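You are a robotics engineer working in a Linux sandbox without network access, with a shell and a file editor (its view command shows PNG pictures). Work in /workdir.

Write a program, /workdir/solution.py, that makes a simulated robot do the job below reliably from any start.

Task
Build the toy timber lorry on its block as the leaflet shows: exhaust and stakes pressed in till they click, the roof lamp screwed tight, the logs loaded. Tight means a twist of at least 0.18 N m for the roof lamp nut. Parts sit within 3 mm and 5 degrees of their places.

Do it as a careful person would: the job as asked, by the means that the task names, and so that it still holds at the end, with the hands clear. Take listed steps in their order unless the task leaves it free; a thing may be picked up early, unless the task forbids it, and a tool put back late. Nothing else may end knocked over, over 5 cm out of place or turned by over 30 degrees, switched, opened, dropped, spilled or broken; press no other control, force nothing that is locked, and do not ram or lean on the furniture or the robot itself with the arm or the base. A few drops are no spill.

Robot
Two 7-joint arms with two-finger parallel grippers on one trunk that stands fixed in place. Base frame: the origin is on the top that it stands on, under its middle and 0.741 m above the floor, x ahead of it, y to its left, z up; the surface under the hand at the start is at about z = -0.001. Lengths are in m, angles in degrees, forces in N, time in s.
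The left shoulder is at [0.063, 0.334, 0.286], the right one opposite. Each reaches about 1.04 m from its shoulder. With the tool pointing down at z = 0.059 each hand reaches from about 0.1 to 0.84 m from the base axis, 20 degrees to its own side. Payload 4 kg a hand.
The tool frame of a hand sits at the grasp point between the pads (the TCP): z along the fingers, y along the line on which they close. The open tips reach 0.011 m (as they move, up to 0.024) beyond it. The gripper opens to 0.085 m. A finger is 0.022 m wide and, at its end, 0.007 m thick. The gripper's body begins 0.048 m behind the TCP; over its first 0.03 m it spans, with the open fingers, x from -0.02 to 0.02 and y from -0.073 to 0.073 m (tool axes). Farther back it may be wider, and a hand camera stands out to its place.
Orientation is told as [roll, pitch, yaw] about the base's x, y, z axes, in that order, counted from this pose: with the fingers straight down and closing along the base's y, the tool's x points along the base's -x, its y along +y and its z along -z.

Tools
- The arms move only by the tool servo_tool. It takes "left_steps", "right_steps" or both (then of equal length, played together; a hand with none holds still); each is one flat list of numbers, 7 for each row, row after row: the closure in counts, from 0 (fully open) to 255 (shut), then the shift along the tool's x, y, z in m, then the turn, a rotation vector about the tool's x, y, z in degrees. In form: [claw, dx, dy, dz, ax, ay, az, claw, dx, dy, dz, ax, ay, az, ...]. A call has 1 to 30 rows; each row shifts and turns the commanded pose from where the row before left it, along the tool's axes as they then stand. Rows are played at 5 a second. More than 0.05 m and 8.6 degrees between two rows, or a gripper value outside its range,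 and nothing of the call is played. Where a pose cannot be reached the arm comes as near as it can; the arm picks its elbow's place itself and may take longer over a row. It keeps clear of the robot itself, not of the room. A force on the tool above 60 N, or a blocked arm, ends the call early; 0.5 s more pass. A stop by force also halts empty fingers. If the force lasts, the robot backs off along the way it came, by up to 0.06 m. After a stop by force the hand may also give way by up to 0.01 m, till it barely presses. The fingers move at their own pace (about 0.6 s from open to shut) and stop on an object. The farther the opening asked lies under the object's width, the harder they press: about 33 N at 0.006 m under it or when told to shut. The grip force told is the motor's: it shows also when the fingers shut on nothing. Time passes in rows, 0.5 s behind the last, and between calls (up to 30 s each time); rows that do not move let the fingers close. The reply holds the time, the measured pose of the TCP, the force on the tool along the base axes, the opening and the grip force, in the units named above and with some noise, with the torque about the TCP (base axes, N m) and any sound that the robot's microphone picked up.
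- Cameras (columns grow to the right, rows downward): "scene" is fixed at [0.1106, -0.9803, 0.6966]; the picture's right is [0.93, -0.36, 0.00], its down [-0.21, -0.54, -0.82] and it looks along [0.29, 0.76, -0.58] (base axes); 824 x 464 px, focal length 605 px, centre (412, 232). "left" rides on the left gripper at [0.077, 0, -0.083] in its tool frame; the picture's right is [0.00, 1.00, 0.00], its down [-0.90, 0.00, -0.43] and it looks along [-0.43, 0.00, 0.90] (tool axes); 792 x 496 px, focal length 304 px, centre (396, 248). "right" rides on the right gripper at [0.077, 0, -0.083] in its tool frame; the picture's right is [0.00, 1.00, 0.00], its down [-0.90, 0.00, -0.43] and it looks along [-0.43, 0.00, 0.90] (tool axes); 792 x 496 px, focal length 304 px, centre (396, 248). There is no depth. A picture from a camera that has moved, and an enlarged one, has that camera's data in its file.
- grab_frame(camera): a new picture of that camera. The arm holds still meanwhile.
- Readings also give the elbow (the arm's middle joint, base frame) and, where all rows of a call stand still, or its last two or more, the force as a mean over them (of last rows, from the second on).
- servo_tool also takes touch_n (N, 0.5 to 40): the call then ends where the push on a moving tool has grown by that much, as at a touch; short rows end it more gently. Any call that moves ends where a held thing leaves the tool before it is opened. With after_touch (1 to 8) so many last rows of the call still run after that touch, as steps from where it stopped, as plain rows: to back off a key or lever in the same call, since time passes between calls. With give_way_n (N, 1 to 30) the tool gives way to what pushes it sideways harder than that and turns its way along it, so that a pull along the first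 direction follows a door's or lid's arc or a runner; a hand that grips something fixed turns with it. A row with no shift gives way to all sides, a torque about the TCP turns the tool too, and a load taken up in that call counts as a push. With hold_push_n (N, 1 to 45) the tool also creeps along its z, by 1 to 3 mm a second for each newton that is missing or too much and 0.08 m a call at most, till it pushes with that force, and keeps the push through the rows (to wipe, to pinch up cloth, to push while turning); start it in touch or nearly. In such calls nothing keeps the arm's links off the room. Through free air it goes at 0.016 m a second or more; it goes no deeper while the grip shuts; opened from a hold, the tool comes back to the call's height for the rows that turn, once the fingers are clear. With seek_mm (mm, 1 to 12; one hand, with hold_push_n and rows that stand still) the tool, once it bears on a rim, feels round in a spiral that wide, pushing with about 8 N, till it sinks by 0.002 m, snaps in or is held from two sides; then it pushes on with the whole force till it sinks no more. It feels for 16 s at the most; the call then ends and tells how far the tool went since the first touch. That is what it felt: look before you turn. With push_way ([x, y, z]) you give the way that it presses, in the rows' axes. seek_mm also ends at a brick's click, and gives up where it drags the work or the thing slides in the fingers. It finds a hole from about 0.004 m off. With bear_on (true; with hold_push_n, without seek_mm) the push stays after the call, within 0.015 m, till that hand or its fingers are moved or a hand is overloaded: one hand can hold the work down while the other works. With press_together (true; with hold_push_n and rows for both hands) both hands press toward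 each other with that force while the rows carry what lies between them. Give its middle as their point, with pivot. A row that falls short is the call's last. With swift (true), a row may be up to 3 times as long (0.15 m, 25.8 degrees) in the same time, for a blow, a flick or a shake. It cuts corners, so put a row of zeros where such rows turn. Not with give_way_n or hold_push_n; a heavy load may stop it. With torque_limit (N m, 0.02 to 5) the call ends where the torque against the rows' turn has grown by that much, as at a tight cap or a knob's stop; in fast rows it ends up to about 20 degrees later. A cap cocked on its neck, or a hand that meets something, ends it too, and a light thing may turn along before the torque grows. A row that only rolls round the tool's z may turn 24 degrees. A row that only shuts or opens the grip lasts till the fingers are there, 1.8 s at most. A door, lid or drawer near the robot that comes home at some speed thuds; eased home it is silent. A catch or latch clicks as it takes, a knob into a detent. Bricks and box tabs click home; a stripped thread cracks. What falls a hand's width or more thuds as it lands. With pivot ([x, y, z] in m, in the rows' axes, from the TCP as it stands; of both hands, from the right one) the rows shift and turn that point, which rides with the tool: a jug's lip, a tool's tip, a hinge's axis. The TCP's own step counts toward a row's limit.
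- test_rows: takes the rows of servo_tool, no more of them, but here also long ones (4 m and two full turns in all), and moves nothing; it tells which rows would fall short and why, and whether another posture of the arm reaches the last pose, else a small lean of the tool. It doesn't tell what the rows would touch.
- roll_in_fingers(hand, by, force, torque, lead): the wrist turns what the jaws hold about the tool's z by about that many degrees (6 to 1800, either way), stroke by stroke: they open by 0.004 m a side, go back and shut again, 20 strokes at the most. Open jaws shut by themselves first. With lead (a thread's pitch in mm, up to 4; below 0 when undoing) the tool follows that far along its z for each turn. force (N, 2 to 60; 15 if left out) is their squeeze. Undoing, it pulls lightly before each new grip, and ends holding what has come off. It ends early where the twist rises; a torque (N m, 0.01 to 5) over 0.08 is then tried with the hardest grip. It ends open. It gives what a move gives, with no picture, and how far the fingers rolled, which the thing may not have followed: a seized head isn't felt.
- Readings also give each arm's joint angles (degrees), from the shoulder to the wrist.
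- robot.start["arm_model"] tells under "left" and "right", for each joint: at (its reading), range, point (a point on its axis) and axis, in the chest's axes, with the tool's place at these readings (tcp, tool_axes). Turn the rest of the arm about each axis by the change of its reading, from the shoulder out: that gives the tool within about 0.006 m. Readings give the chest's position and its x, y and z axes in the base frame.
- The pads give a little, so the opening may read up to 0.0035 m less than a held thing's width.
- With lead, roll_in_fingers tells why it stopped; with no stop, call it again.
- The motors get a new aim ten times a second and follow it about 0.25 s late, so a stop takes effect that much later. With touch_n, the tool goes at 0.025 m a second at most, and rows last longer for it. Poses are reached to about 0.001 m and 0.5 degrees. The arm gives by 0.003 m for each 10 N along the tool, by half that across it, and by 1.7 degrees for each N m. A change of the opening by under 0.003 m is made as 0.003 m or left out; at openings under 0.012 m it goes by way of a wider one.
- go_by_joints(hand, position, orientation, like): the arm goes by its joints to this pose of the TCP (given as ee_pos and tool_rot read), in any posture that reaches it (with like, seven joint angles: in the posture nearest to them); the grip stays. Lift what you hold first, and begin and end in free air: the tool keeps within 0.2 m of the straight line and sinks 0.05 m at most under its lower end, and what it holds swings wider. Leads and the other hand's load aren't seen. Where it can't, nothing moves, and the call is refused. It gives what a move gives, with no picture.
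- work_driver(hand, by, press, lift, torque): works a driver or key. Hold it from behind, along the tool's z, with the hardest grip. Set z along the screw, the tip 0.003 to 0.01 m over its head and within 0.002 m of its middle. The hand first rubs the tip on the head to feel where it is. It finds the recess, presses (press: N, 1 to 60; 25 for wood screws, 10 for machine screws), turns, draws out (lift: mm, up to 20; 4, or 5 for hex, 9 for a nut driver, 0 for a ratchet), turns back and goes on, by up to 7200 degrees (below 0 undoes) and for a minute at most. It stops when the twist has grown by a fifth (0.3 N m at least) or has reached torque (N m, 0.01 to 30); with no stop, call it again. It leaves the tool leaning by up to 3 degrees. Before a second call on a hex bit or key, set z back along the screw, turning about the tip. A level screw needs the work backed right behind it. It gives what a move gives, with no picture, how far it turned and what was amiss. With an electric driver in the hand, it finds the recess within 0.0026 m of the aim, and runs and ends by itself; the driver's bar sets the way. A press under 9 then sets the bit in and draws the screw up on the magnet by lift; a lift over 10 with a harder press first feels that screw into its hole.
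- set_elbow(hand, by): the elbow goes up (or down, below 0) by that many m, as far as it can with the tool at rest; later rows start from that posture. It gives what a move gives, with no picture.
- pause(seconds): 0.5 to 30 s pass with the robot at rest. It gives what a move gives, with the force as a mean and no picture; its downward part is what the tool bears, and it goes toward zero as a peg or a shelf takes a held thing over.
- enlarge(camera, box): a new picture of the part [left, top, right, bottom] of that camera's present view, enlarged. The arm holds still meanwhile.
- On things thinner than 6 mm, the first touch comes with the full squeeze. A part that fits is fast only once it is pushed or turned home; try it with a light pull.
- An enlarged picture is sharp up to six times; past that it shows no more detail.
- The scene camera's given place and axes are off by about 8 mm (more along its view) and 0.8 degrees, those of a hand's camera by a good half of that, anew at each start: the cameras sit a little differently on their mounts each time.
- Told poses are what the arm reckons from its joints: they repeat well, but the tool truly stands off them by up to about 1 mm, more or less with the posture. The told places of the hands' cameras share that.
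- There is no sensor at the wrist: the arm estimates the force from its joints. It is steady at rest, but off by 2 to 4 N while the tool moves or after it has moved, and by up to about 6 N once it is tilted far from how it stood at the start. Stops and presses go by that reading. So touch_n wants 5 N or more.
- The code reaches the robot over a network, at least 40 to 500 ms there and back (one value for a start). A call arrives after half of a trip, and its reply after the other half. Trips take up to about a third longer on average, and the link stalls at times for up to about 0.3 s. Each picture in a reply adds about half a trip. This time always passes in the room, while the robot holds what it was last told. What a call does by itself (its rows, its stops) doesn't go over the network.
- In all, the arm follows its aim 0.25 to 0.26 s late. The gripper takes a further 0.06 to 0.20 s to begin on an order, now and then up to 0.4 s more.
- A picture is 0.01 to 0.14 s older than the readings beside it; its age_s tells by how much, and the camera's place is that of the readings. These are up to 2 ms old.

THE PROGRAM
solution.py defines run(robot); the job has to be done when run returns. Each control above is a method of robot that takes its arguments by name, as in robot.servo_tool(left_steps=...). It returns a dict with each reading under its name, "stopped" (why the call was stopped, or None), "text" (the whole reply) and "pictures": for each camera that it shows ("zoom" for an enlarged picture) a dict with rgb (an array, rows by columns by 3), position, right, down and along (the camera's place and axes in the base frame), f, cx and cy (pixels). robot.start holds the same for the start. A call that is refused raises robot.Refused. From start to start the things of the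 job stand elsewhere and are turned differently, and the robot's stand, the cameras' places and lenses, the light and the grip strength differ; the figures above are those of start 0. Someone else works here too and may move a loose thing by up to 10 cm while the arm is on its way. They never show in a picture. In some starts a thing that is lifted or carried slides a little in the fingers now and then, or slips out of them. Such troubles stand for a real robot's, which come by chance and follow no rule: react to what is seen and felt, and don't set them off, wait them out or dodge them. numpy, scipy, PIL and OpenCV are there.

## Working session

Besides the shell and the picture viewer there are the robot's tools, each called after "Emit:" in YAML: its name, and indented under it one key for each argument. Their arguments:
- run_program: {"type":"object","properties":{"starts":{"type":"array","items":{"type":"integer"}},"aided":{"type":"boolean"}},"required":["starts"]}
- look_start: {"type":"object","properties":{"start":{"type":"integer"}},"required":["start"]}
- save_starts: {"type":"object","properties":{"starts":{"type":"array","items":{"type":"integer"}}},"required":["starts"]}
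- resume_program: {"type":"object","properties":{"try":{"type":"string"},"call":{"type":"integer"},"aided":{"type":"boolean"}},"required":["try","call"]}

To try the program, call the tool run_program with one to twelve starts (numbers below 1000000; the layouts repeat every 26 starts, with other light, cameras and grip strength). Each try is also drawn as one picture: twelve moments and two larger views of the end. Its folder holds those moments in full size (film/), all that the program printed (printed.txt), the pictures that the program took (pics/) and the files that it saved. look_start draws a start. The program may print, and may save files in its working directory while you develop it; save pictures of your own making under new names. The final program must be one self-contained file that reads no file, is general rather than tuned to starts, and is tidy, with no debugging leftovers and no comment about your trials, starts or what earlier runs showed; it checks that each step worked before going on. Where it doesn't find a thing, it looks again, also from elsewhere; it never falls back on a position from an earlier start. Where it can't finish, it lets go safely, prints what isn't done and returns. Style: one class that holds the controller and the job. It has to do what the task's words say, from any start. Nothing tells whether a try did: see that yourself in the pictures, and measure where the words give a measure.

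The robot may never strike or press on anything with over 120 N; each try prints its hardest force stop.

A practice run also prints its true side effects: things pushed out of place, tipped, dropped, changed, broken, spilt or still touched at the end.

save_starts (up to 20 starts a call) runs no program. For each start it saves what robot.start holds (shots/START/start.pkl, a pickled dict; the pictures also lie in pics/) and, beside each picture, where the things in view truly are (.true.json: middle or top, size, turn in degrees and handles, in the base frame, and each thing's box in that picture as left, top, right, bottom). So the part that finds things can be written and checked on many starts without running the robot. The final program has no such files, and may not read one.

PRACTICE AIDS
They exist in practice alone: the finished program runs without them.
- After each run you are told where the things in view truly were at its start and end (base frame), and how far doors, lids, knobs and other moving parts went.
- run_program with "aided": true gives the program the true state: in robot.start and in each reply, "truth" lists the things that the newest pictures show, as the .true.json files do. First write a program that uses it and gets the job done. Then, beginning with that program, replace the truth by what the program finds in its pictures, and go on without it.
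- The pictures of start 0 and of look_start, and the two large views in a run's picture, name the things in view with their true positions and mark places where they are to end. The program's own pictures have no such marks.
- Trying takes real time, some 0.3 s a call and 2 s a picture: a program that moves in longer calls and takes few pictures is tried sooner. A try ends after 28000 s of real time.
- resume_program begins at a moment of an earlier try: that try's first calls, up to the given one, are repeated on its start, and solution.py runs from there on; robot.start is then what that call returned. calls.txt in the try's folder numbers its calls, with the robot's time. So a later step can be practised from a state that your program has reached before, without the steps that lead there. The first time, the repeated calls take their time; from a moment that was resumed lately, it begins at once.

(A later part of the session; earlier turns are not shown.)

View /workdir/dev/m.png

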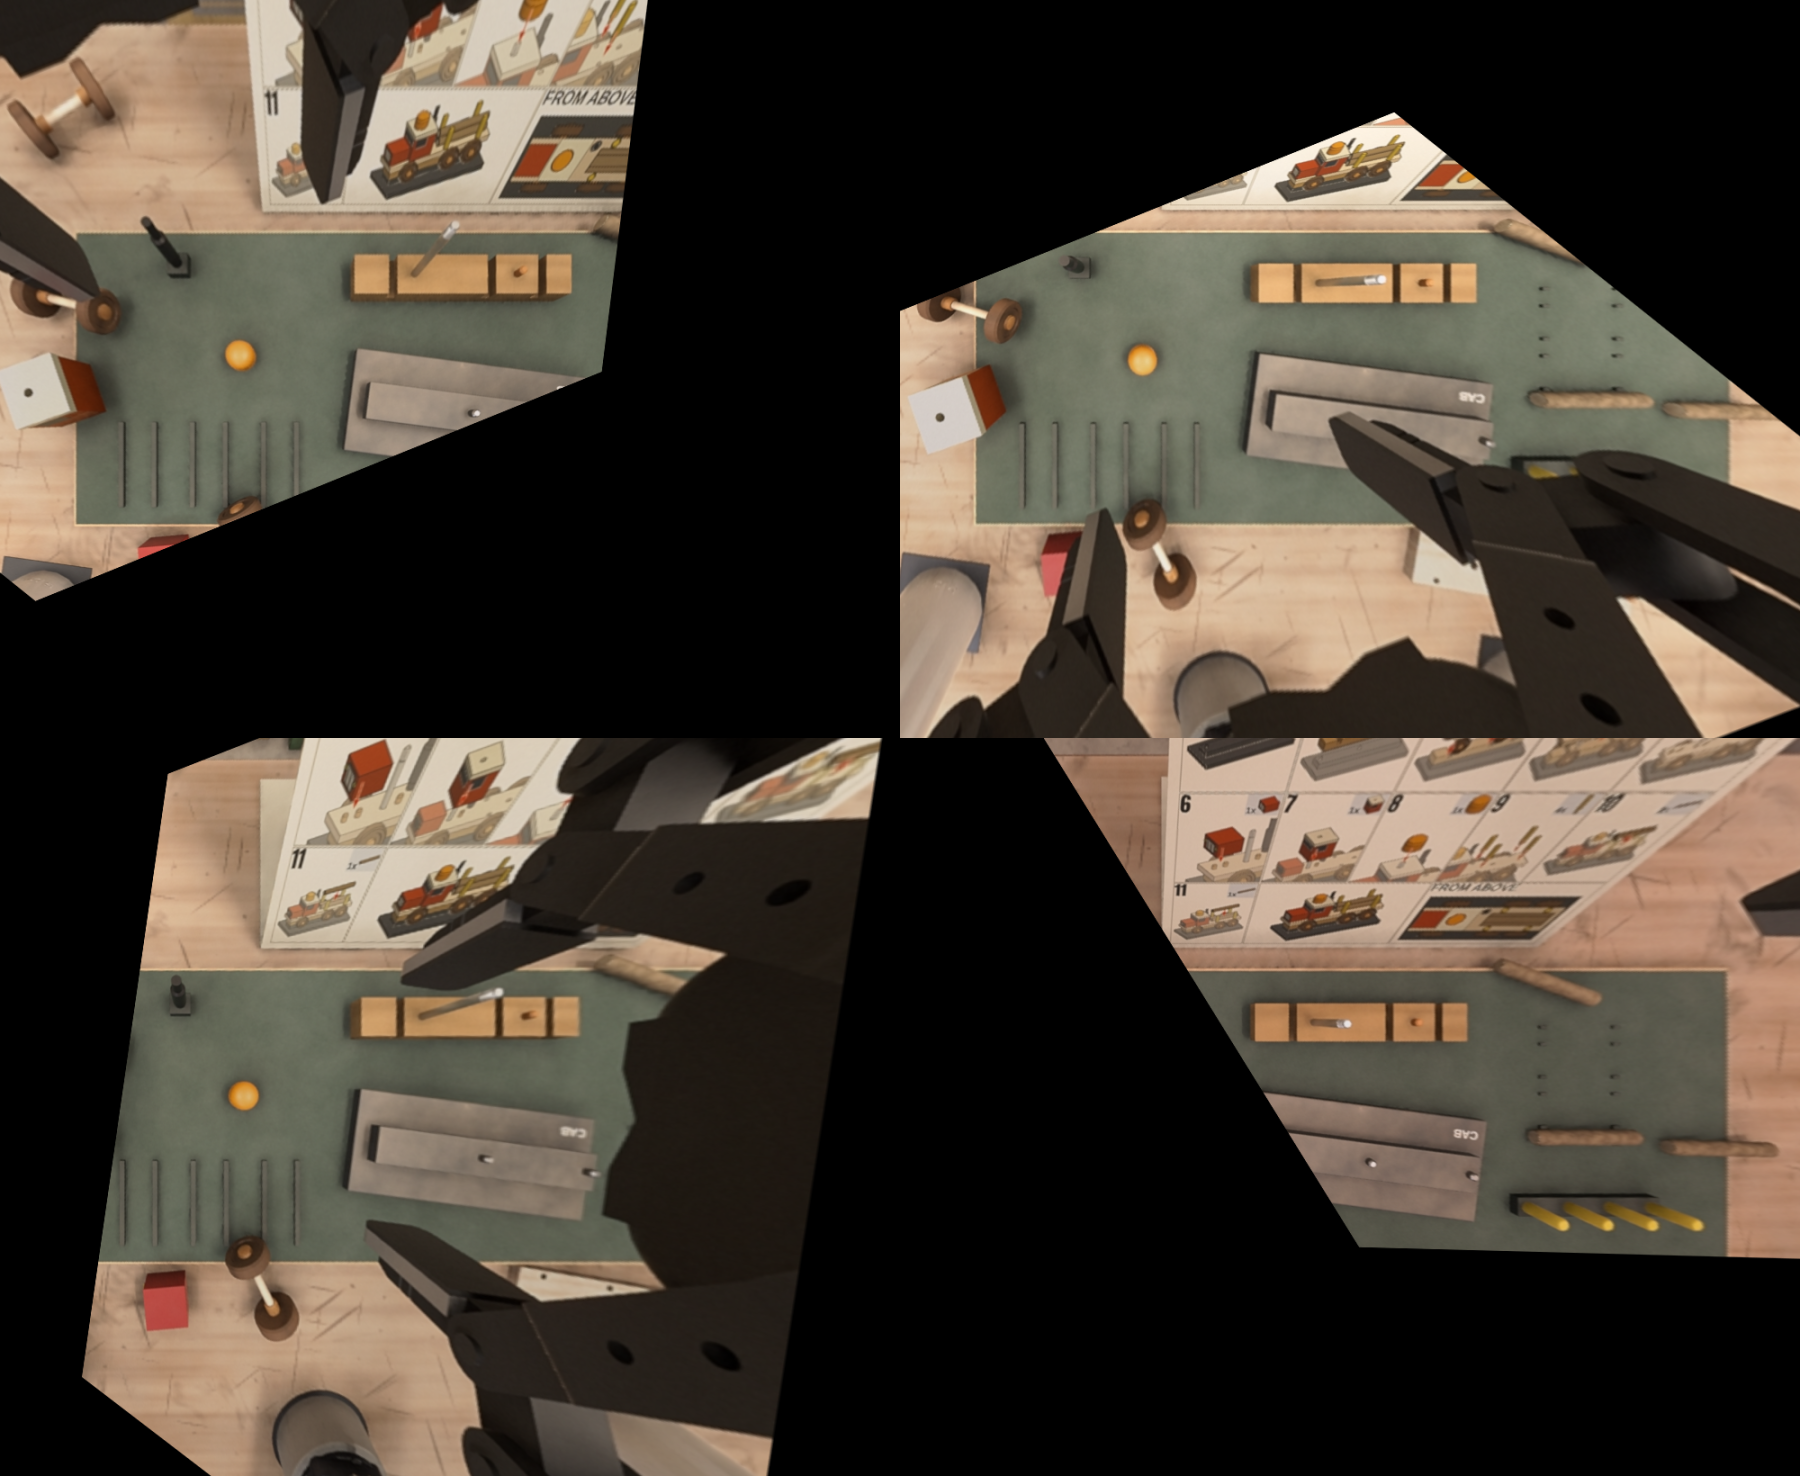

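```bash
cd /workdir; ls dev dev/src; wc -l dev/src/*; cat dev/src/00_head.py dev/src/10_geom.py
```

```text
dev:
ba.py
chk1.py
dims.py
lay.py
laymap.py
lib0.py
m.png
m2.png
mont.py
mounts.pkl
src
t1.py
t2.py
t3.py
t4.py
t5.py
t6.py
t7.py
t8.py

dev/src:
00_head.py
10_geom.py
30_fit.py
40_arm.py
explore.py
    7 dev/src/00_head.py
  175 dev/src/10_geom.py
  138 dev/src/30_fit.py
   51 dev/src/40_arm.py
   35 dev/src/explore.py
  406 total
"""Builds the toy timber lorry on its block."""

from types import SimpleNamespace

import cv2
import numpy as np
from scipy.spatial.transform import Rotation

MM = 0.001
X, Y, Z = np.eye(3)


# ---------------------------------------------------------------- poses

def turn(axis, degrees):
    """The pose that turns about a unit axis."""
    return pose_of(Rotation.from_rotvec(np.radians(degrees) * np.asarray(axis, float)).as_matrix())


def shift(x=0.0, y=0.0, z=0.0):
    return pose_of(None, (x, y, z))


def pose_of(rotation=None, place=(0, 0, 0)):
    pose = np.eye(4)
    if rotation is not None:
        pose[:3, :3] = rotation
    pose[:3, 3] = place
    return pose


def inverse(pose):
    return pose_of(pose[:3, :3].T, -pose[:3, :3].T @ pose[:3, 3])


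def apply(pose, points):
    return np.asarray(points, float) @ pose[:3, :3].T + pose[:3, 3]


def unit(v):
    return v / np.maximum(np.linalg.norm(v, axis=-1, keepdims=True), 1e-12)


def rotvec(rotation):
    return Rotation.from_matrix(rotation[:3, :3]).as_rotvec()


def angle_between(a, b):
    return float(np.degrees(np.arccos(np.clip(unit(a) @ unit(b), -1, 1))))


def nudged(pose, step):
    """The pose shifted by step[:3] and turned about its own origin by step[3:], in outer axes."""
    return pose_of(Rotation.from_rotvec(step[3:]).as_matrix() @ pose[:3, :3], pose[:3, 3] + step[:3])


def difference(pose, start):
    """The step that nudges start into pose."""
    return np.r_[pose[:3, 3] - start[:3, 3], rotvec(pose[:3, :3] @ start[:3, :3].T)]


# ---------------------------------------------------------------- shapes (drawn in mm, kept in m)

def box(x, y, z, paint, edges=True):
    """A box between the given bounds; a single number stands for a width about zero."""
    bounds = np.array([(-b / 2, b / 2) if np.isscalar(b) else b for b in (x, y, z)], float)
    return dict(kind="box", low=bounds.min(axis=1) * MM, high=bounds.max(axis=1) * MM, paint=paint, edges=edges)


def lathe(profile, paint, at=(0, 0, 0), axis=2, rims=None):
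    """A turned body; the profile lists (height, radius), and rims names the corners that show as edges."""
    rims = range(len(profile)) if rims is None else rims
    return dict(kind="lathe", profile=np.array(profile, float) * MM, at=np.array(at, float) * MM, axis=axis,
                paint=paint, rims=list(rims))


def spot(at, radius, axis=2, paint="hole"):
    """A round mark on a face, such as the mouth of a hole."""
    return lathe([(-0.02, radius), (0.02, radius)], paint, at, axis, rims=[1])


def line(start, end):
    """A straight mark on a face."""
    return dict(kind="line", ends=np.array([start, end], float) * MM)


def axes_about(axis):
    return np.roll(np.eye(3), -axis - 1, axis=0)


def make_shape(items, spacing=2.5 * MM, **facts):
    """Compiles boxes and turned bodies into solids for rays and distances, and into samples of their edges."""
    solids, edge, along, bulges = [], [], [], []
    for item in items:
        if item["kind"] == "box":
            solids.append((item["low"], item["high"], np.zeros(3), 1.0, item["paint"]))
            continue
        if item["kind"] == "line":
            start, end = item["ends"]
            count = round(np.linalg.norm(end - start) / spacing)
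            edge.append(start + (end - start) * (np.arange(count)[:, None] + 0.5) / count)
            along.append(np.tile(unit(end - start), (count, 1)))
            continue
        u, v, w = axes_about(item["axis"])
        for (h0, r0), (h1, r1) in zip(item["profile"], item["profile"][1:]):
            if h0 == h1:
                continue
            r = min(r0, r1)
            solids.append((item["at"] + w * min(h0, h1) - (u + v) * r, item["at"] + w * max(h0, h1) + (u + v) * r,
                           u + v, r, item["paint"]))
            count = round(np.hypot(h1 - h0, r1 - r0) / spacing * 1.5 + 0.2)
            for t in (np.arange(count) + 0.5) / max(count, 1):
                bulges.append(np.r_[item["at"] + w * (h0 + t * (h1 - h0)), u, v, w, r0 + t * (r1 - r0),
                                    (r1 - r0) / (h1 - h0)])
        for h, r in item["profile"][item["rims"]]:
            count = max(14, round(2 * np.pi * r / spacing))
            a = np.arange(count)[:, None] * 2 * np.pi / count
            edge.append(item["at"] + w * h + r * (np.cos(a) * u + np.sin(a) * v))
            along.append(np.cos(a) * v - np.sin(a) * u)
    low, high, radial, radius, paint = map(np.array, zip(*solids))
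    shape = SimpleNamespace(middle=(low + high) / 2, half=(high - low) / 2, radial=radial, radius=radius, paint=paint,
                            low=low.min(axis=0), high=high.max(axis=0), bulges=np.reshape(bulges, (-1, 14)), **facts)
    for item in items:
        if item["kind"] == "box" and item["edges"]:
            for axis in range(3):
                u, v, w = axes_about(axis)
                half, middle = (item["high"] - item["low"]) / 2, (item["high"] + item["low"]) / 2
                count = round(2 * half[axis] / spacing)
                line = middle + w * half * ((np.arange(count)[:, None] + 0.5) / max(count, 1) * 2 - 1)
                for corner in (u + v, u - v, v - u, -u - v):
                    points = line + corner * half
                    filled = sum(distance(shape, points + 0.1 * MM * side) < 0 for side in (u + v, u - v, v - u, -u - v))
                    edge.append(points[filled % 2 == 1])
                    along.append(np.tile(w, (len(edge[-1]), 1)))
    shape.edge = np.vstack(edge) if edge else np.zeros((0, 3))
    shape.along = np.vstack(along) if edge else np.zeros((0, 3))
    shape.centre = (shape.low + shape.high) / 2
    shape.size = np.linalg.norm(shape.high - shape.low) / 2
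    return shape


def distance(shape, points):
    """Signed distance from points, in the shape's own axes, to the shape."""
    offset = np.abs(points[:, None] - shape.middle)
    flat = np.where(shape.radial > 0, -1.0, offset - shape.half)
    ring = np.sqrt((offset ** 2 * shape.radial).sum(axis=2)) - shape.radius
    outside = np.sqrt((np.maximum(flat, 0) ** 2).sum(axis=2) + np.maximum(ring, 0) ** 2)
    return (outside + np.minimum(np.maximum(flat.max(axis=2), ring), 0)).min(axis=1)


def cast(shape, eye, rays, grow=0.0):
    """Where rays from the eye first meet the shape, as multiples of their length, and in which solid."""
    offset = eye - shape.middle
    half = np.maximum(shape.half + grow, 0)
    scale = 1 / np.where(np.abs(rays) < 1e-9, 1e-9, rays)[:, None]
    mid, wide = -offset * scale, half * np.abs(scale)
    near, far = (mid - wide).max(axis=2), (mid + wide).min(axis=2)
    a = rays ** 2 @ shape.radial.T + 1e-12
    b = rays @ (shape.radial * offset).T
    root = b * b - a * ((shape.radial * offset ** 2).sum(axis=1) - (shape.radius + grow) ** 2)
    wide = np.sqrt(np.maximum(root, 0))
    near, far = np.maximum(near, (-b - wide) / a), np.minimum(far, (wide - b) / a)
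    near[(near >= far) | (far < 0)] = np.inf
    return near.min(axis=1), near.argmin(axis=1)


def outline(shape, eye):
    """The edge samples that an eye, given in the shape's own axes, can see, with their directions."""
    centre, u, v, w, radius, slope = np.split(shape.bulges, [3, 6, 9, 12, 13], axis=1)
    eu, ev, ew = (((eye - centre) * axis).sum(axis=1, keepdims=True) for axis in (u, v, w))
    cosine = (radius + slope * ew) / np.maximum(np.hypot(eu, ev), 1e-9)
    grazed = np.abs(cosine[:, 0]) < 0.98
    points, along = [shape.edge], [shape.along]
    for side in (-1, 1):
        a = np.arctan2(ev, eu) + side * np.arccos(np.clip(cosine, -1, 1))
        out = np.cos(a) * u + np.sin(a) * v
        point = centre + radius * out
        points.append(point[grazed])
        along.append(unit(np.cross(out - slope * w, point - eye))[grazed])
    points, along = np.vstack(points), np.vstack(along)
    seen = cast(shape, eye, points - eye, -0.1 * MM)[0] > 1
    return points[seen], along[seen]
```

```bash
cd /workdir; cat dev/src/30_fit.py dev/src/40_arm.py dev/src/explore.py
```

```text
# ---------------------------------------------------------------- fitting shapes to pictures

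def make_view(picture, camera, covers=()):
    """A picture with its camera's pose, its gradients and the (shape, pose) pairs that cover part of it."""
    rgb = np.asarray(picture["rgb"], np.float32)
    soft = cv2.GaussianBlur(rgb, (0, 0), 0.8)
    level = cv2.GaussianBlur(rgb, (0, 0), 2.5).mean(axis=2, keepdims=True) + 40
    slopes = [cv2.Sobel(soft, cv2.CV_32F, dx, 1 - dx, scale=1 / 8) for dx in (1, 0)]
    grain = 1.5 * np.median(np.linalg.norm(slopes[0][::3, ::3] / level[::3, ::3], axis=2))
    return SimpleNamespace(rgb=soft, slopes=slopes, level=level, grain=max(grain, 0.003), camera=camera,
                           f=float(picture["f"]), middle=np.array([picture["cx"], picture["cy"]], float) - 0.5,
                           limit=np.array(rgb.shape[1::-1]) - 1, covers=list(covers))


def project(view, points):
    """Pixels and depths of points."""
    local = (points - view.camera[:3, 3]) @ view.camera[:3, :3]
    depth = np.maximum(local[..., 2], 1e-4)
    return local[..., :2] / depth[..., None] * view.f + view.middle, depth


def rays_through(view, pixels):
    flat = (np.asarray(pixels, float) - view.middle) / view.f
    return np.concatenate([flat, np.ones_like(flat[..., :1])], axis=-1) @ view.camera[:3, :3].T


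def on_level(view, pixels, height):
    """The points at a given height that the pixels show."""
    rays = rays_through(view, pixels)
    return view.camera[:3, 3] + rays * ((height - view.camera[2, 3]) / np.minimum(rays[..., 2:], -1e-3))


def sample(image, pixels):
    pixels = pixels.astype(np.float32)
    return cv2.remap(image, pixels[..., 0], pixels[..., 1], cv2.INTER_LINEAR, borderMode=cv2.BORDER_CONSTANT)


def in_sight(view, points, others=()):
    """Which points lie in the picture and behind nothing that is known."""
    pixels, depth = project(view, points)
    seen = (depth > 0.02) & (pixels > 2).all(axis=1) & (pixels < view.limit - 2).all(axis=1)
    eye = view.camera[:3, 3]
    for shape, pose in view.covers + list(others):
        index = np.flatnonzero(seen)
        rays = points[index] - eye
        centre = apply(pose, shape.centre) - eye
        close = np.linalg.norm(np.cross(unit(rays), centre), axis=1) < shape.size
        if close.any():
            hit = cast(shape, apply(inverse(pose), eye), rays[close] @ pose[:3, :3], -0.1 * MM)[0]
            seen[index[close][hit < 1]] = False
    return seen


def edge_samples(view, shape, pose, others=(), most=500):
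    """The visible edge samples of a shape: own points, pixels, normals in the picture and metres per pixel."""
    own, along = outline(shape, apply(inverse(pose), view.camera[:3, 3]))
    keep = np.flatnonzero(in_sight(view, apply(pose, own), others))
    keep = keep[np.linspace(0, len(keep) - 1, min(most, len(keep))).astype(int)]
    own, along = own[keep], along[keep]
    pixels, depth = project(view, apply(pose, own))
    tangent = project(view, apply(pose, own + along * 0.1 * MM))[0] - pixels
    keep = np.linalg.norm(tangent, axis=1) * depth / view.f > 0.025 * MM
    return own[keep], pixels[keep], unit(tangent[keep])[:, ::-1] * (1, -1), depth[keep] / view.f


def edges_across(view, pixels, normals, span):
    """The picture's edges along each normal: their offsets in pixels and their strengths from 0 to 1."""
    steps = np.arange(-span - 1, span + 2)
    tangents = normals[:, ::-1] * (1, -1)
    grid = pixels[:, None] + steps[:, None] * normals[:, None]
    gx, gy = (sum(sample(slope, grid + side * tangents[:, None]) for side in (-2, 0, 2)) / 3 for slope in view.slopes)
    nx, ny = normals.T[:, :, None, None].astype(np.float32)
    across, aside = np.linalg.norm(gx * nx + gy * ny, axis=2), np.linalg.norm(gx * ny - gy * nx, axis=2)
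    before, here, after = across[:, :-2], across[:, 1:-1], across[:, 2:]
    contrast = np.maximum(across - 1.5 * aside, 0)[:, 1:-1] / (sample(view.level, grid)[:, 1:-1] + 1e-3)
    contrast = np.maximum(contrast - view.grain, 0)
    strength = contrast / (contrast + 0.02) * ((here > before) & (here >= after))
    offset = steps[1:-1] + np.clip((after - before) / (2 * (2 * here - before - after) + 1e-6), -0.5, 0.5)
    best = np.argsort(-strength, axis=1)[:, :5]
    return np.take_along_axis(offset, best, axis=1), np.take_along_axis(strength, best, axis=1)


def pull_of_edges(view, found, pose, blur):
    """How the picture's edges pull on the samples: points, directions, distances, weights and agreement."""
    own, pixels, normals, scale, offsets, strengths = found
    points = apply(pose, own)
    now, depth = project(view, points)
    gaps = (offsets - ((now - pixels) * normals).sum(axis=1, keepdims=True)) * scale[:, None]
    width = np.maximum(blur, 0.8 * scale)
    votes = strengths * np.exp(-0.5 * (gaps / width[:, None]) ** 2)
    total = votes.sum(axis=1)
    gap = (votes ** 2 * gaps).sum(axis=1) / ((votes ** 2).sum(axis=1) + 1e-12)
    way = np.c_[normals, -(normals * (now - view.middle)).sum(axis=1) / view.f] @ view.camera[:3, :3].T
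    return points, way, gap, total / (total + 0.3) / width ** 2, votes.max(axis=1)


def gather_edges(view, shape, pose, reach, others=()):
    own, pixels, normals, scale = edge_samples(view, shape, pose, others)
    if len(own) < 4:
        return None
    span = int(np.clip(reach / np.median(scale), 3, 70))
    return (own, pixels, normals, scale) + edges_across(view, pixels, normals, span)


def fit(shape, pose, views, spread, others=(), reach=4 * MM, axes=None, anchor=None):
    """Fits a shape's pose to the edges in the views and tells what share of its edges agrees with them.

    spread is how far the pose may differ from the anchor: three shifts (m) and three turns (degrees) in the given axes.
    """
    anchor = pose if anchor is None else anchor
    basis = np.kron(np.eye(2), np.eye(3) if axes is None else axes[:3, :3])
    prior = basis @ np.diag(np.r_[spread[:3], np.radians(spread[3:])] ** -2.0) @ basis.T
    size = 6 + 3 * len(views)
    slack = np.zeros((len(views), 3))
    slack_prior = np.repeat([(0.5 * MM) ** -2] * (len(views) - 1) + [(0.05 * MM) ** -2], 3)
    agreement = [np.zeros(1)]
    while reach > 0.45 * MM:
        found = [gather_edges(view, shape, shift(*s) @ pose, reach, others) for view, s in zip(views, slack)]
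        for blur in reach * np.array([0.5, 0.4, 0.3, 0.25]):
            matrix, vector, agreement = np.zeros((size, size)), np.zeros(size), [np.zeros(1)]
            matrix[:6, :6], vector[:6] = prior, -prior @ difference(pose, anchor)
            matrix[6:, 6:], vector[6:] = np.diag(slack_prior), -slack_prior * slack.ravel()
            for i, view in enumerate(views):
                if found[i] is not None:
                    points, way, gap, weight, votes = pull_of_edges(view, found[i], shift(*slack[i]) @ pose, blur)
                    rows = np.zeros((len(gap), size))
                    rows[:, :3] = rows[:, 6 + 3 * i:9 + 3 * i] = way
                    rows[:, 3:6] = np.cross(points - pose[:3, 3], way)
                    matrix += rows.T @ (rows * weight[:, None])
                    vector += rows.T @ (weight * gap)
                    agreement.append(pull_of_edges(view, found[i], shift(*slack[i]) @ pose, 0.3 * MM)[4])
            step = np.linalg.solve(matrix, vector)
            pose, slack = nudged(pose, step[:6]), slack + step[6:].reshape(-1, 3)
        reach /= 2
    agreement = np.concatenate(agreement)
    return pose, float(np.minimum(agreement / 0.5, 1).sum() / max(len(agreement), 20))


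# ---------------------------------------------------------------- the arms' geometry

DOWN = np.diag([-1.0, 1.0, -1.0, 1.0])
JOINT_LIMITS = np.array([168, 120, 170, 141, 160, 111, 169])


def tool_pose(place, yaw=0.0, pitch=0.0):
    """The tool pointing down, leaned about its closing line and then turned about the upright."""
    return shift(*place) @ turn(Z, yaw) @ turn(Y, pitch) @ DOWN


def make_arm(model, chest):
    """The arm's joint axes, joint points and tool pose with all joints at zero."""
    axes, points = unit(np.array(model["axis"], float)), np.array(model["point"], float) + chest
    tool = pose_of(Rotation.from_matrix(np.array(model["tool_axes"]).T).as_matrix(), np.add(model["tcp"], chest))
    for i, angle in enumerate(model["at"]):
        back = shift(*points[i]) @ turn(axes[i], -angle) @ shift(*-points[i])
        axes[i:], points[i:], tool = axes[i:] @ back[:3, :3].T, apply(back, points[i:]), back @ tool
    return SimpleNamespace(axes=axes, points=points, tool=tool)


def forward(arm, joints):
    """The points of the joints and the tool's pose at these joint angles."""
    pose, points = np.eye(4), []
    for axis, point, angle in zip(arm.axes, arm.points, joints):
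        points.append(apply(pose, point))
        pose = pose @ shift(*point) @ turn(axis, angle) @ shift(*-point)
    return np.array(points), pose @ arm.tool


def posture(arm, tools):
    """Joint angles, with the elbow up, for tool poses, and by how many degrees they stay within the joints' range."""
    tools = np.asarray(tools)
    shoulder, elbow, wrist = arm.points[[1, 3, 5]]
    upper, fore, aside = elbow[2] - shoulder[2], wrist[2] - elbow[2], wrist[1] - arm.points[0, 1]
    sense = np.sign(arm.axes.sum(axis=1))
    to_wrist = tools[..., :3, 3] - tools[..., :3, 2] * (arm.tool[2, 3] - wrist[2]) - (*arm.points[0, :2], shoulder[2])
    out = np.sqrt(np.maximum((to_wrist[..., :2] ** 2).sum(axis=-1) - aside ** 2, 1e-6))
    swing = np.arctan2(to_wrist[..., 1], to_wrist[..., 0]) - np.arctan2(aside, out)
    cosine = (out ** 2 + to_wrist[..., 2] ** 2 - upper ** 2 - fore ** 2) / (2 * upper * fore)
    bend = np.arccos(np.clip(cosine, -1, 1))
    lean = np.arctan2(out, to_wrist[..., 2]) - np.arctan2(fore * np.sin(bend), upper + fore * np.cos(bend))
    forearm = Rotation.from_euler("ZY", np.stack([swing, lean + bend], axis=-1).reshape(-1, 2)).as_matrix()
    rest = forearm.reshape(tools[..., :3, :3].shape).swapaxes(-1, -2) @ tools[..., :3, :3] @ arm.tool[:3, :3].T
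    joints = np.degrees(np.stack([swing, lean, 0 * lean, bend, np.arctan2(rest[..., 1, 2], rest[..., 0, 2]),
                                  np.arccos(np.clip(rest[..., 2, 2], -1, 1)),
                                  np.arctan2(rest[..., 2, 1], -rest[..., 2, 0])], axis=-1)) * sense
    margin = (JOINT_LIMITS - np.abs(joints)).min(axis=-1)
    return joints, np.minimum(margin, np.minimum(np.degrees(bend) - 18, np.abs(joints[..., 5]) - 14))

import pickle,time
class B:
    def __init__(s,robot):
        s.r=robot;s.last=robot.start;s.claw={'left':0,'right':0}
        s.arm={h:make_arm(robot.start['arm_model'][h],robot.start['chest position']) for h in s.claw}
    def pose(s,h): return pose_of(Rotation.from_euler('xyz',s.last[h+'_tool_rot'],degrees=True).as_matrix(),s.last[h+'_ee_pos'])@DOWN
    def call(s,name,**k):
        o=getattr(s.r,name)(**k)
        if 'left_ee_pos' in o: s.last=o
        return o
    def jgo(s,h,T):
        q,m=posture(s.arm[h],T);t=s.last['clock']
        if m<0: print('infeasible',q.round(),m);return False
        try: o=s.call('go_by_joints',hand=h,position=T[:3,3].tolist(),orientation=Rotation.from_matrix((T@DOWN)[:3,:3]).as_euler('xyz',degrees=True).tolist(),like=q.tolist())
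        except s.r.Refused as e: print('refused',e);return False
        d=difference(s.pose(h),T);print(h,'dt %.1f'%(o['clock']-t),'err',(d[:3]*1e3).round(1),np.degrees(d[3:]).round(1),'dq',(np.array(o[h+'_joint angles'])-q).round(),o['stopped'],o['text'].split('clock')[0][:200])
        return True
    def grip(s,h,c,n=1):
        s.claw[h]=c
        return s.call('servo_tool',**{h+'_steps':[c,0,0,0,0,0,0]*n})
    def snap(s,h,name,box=None):
        o=s.call('grab_frame',camera=h) if box is None else s.call('enlarge',camera=h,box=[float(x) for x in box])
        pic=o['pictures'][h if box is None else 'zoom']
        cv2.imwrite(name+'.png',pic['rgb'][:,:,::-1])
        pickle.dump({'pic':{k:v for k,v in pic.items() if k!='rgb'},'read':{k:v for k,v in s.last.items() if k!='pictures'},'truth':o.get('truth'),'hand':h},open(name+'.pkl','wb'))
    def view(s,h,name,target,dist,yaw,pitch,size,back=12):
        T=tool_pose([0,0,0],yaw,pitch);R=T[:3,:3]
        a=np.radians(25.4-back); d=R@[-np.sin(a),0,np.cos(a)]
        T[:3,3]=np.array(target)-dist*d-R@[.077,0,-.083]
        print(name,end=' ')
        if not s.jgo(h,T): return
        s.call('pause',seconds=.6)
        w=min(size/dist*304,560); v=248-304*np.tan(np.radians(back))
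        s.snap(h,name,[396-w/2,v-w/2*496/792,396+w/2,v+w/2*496/792])
```

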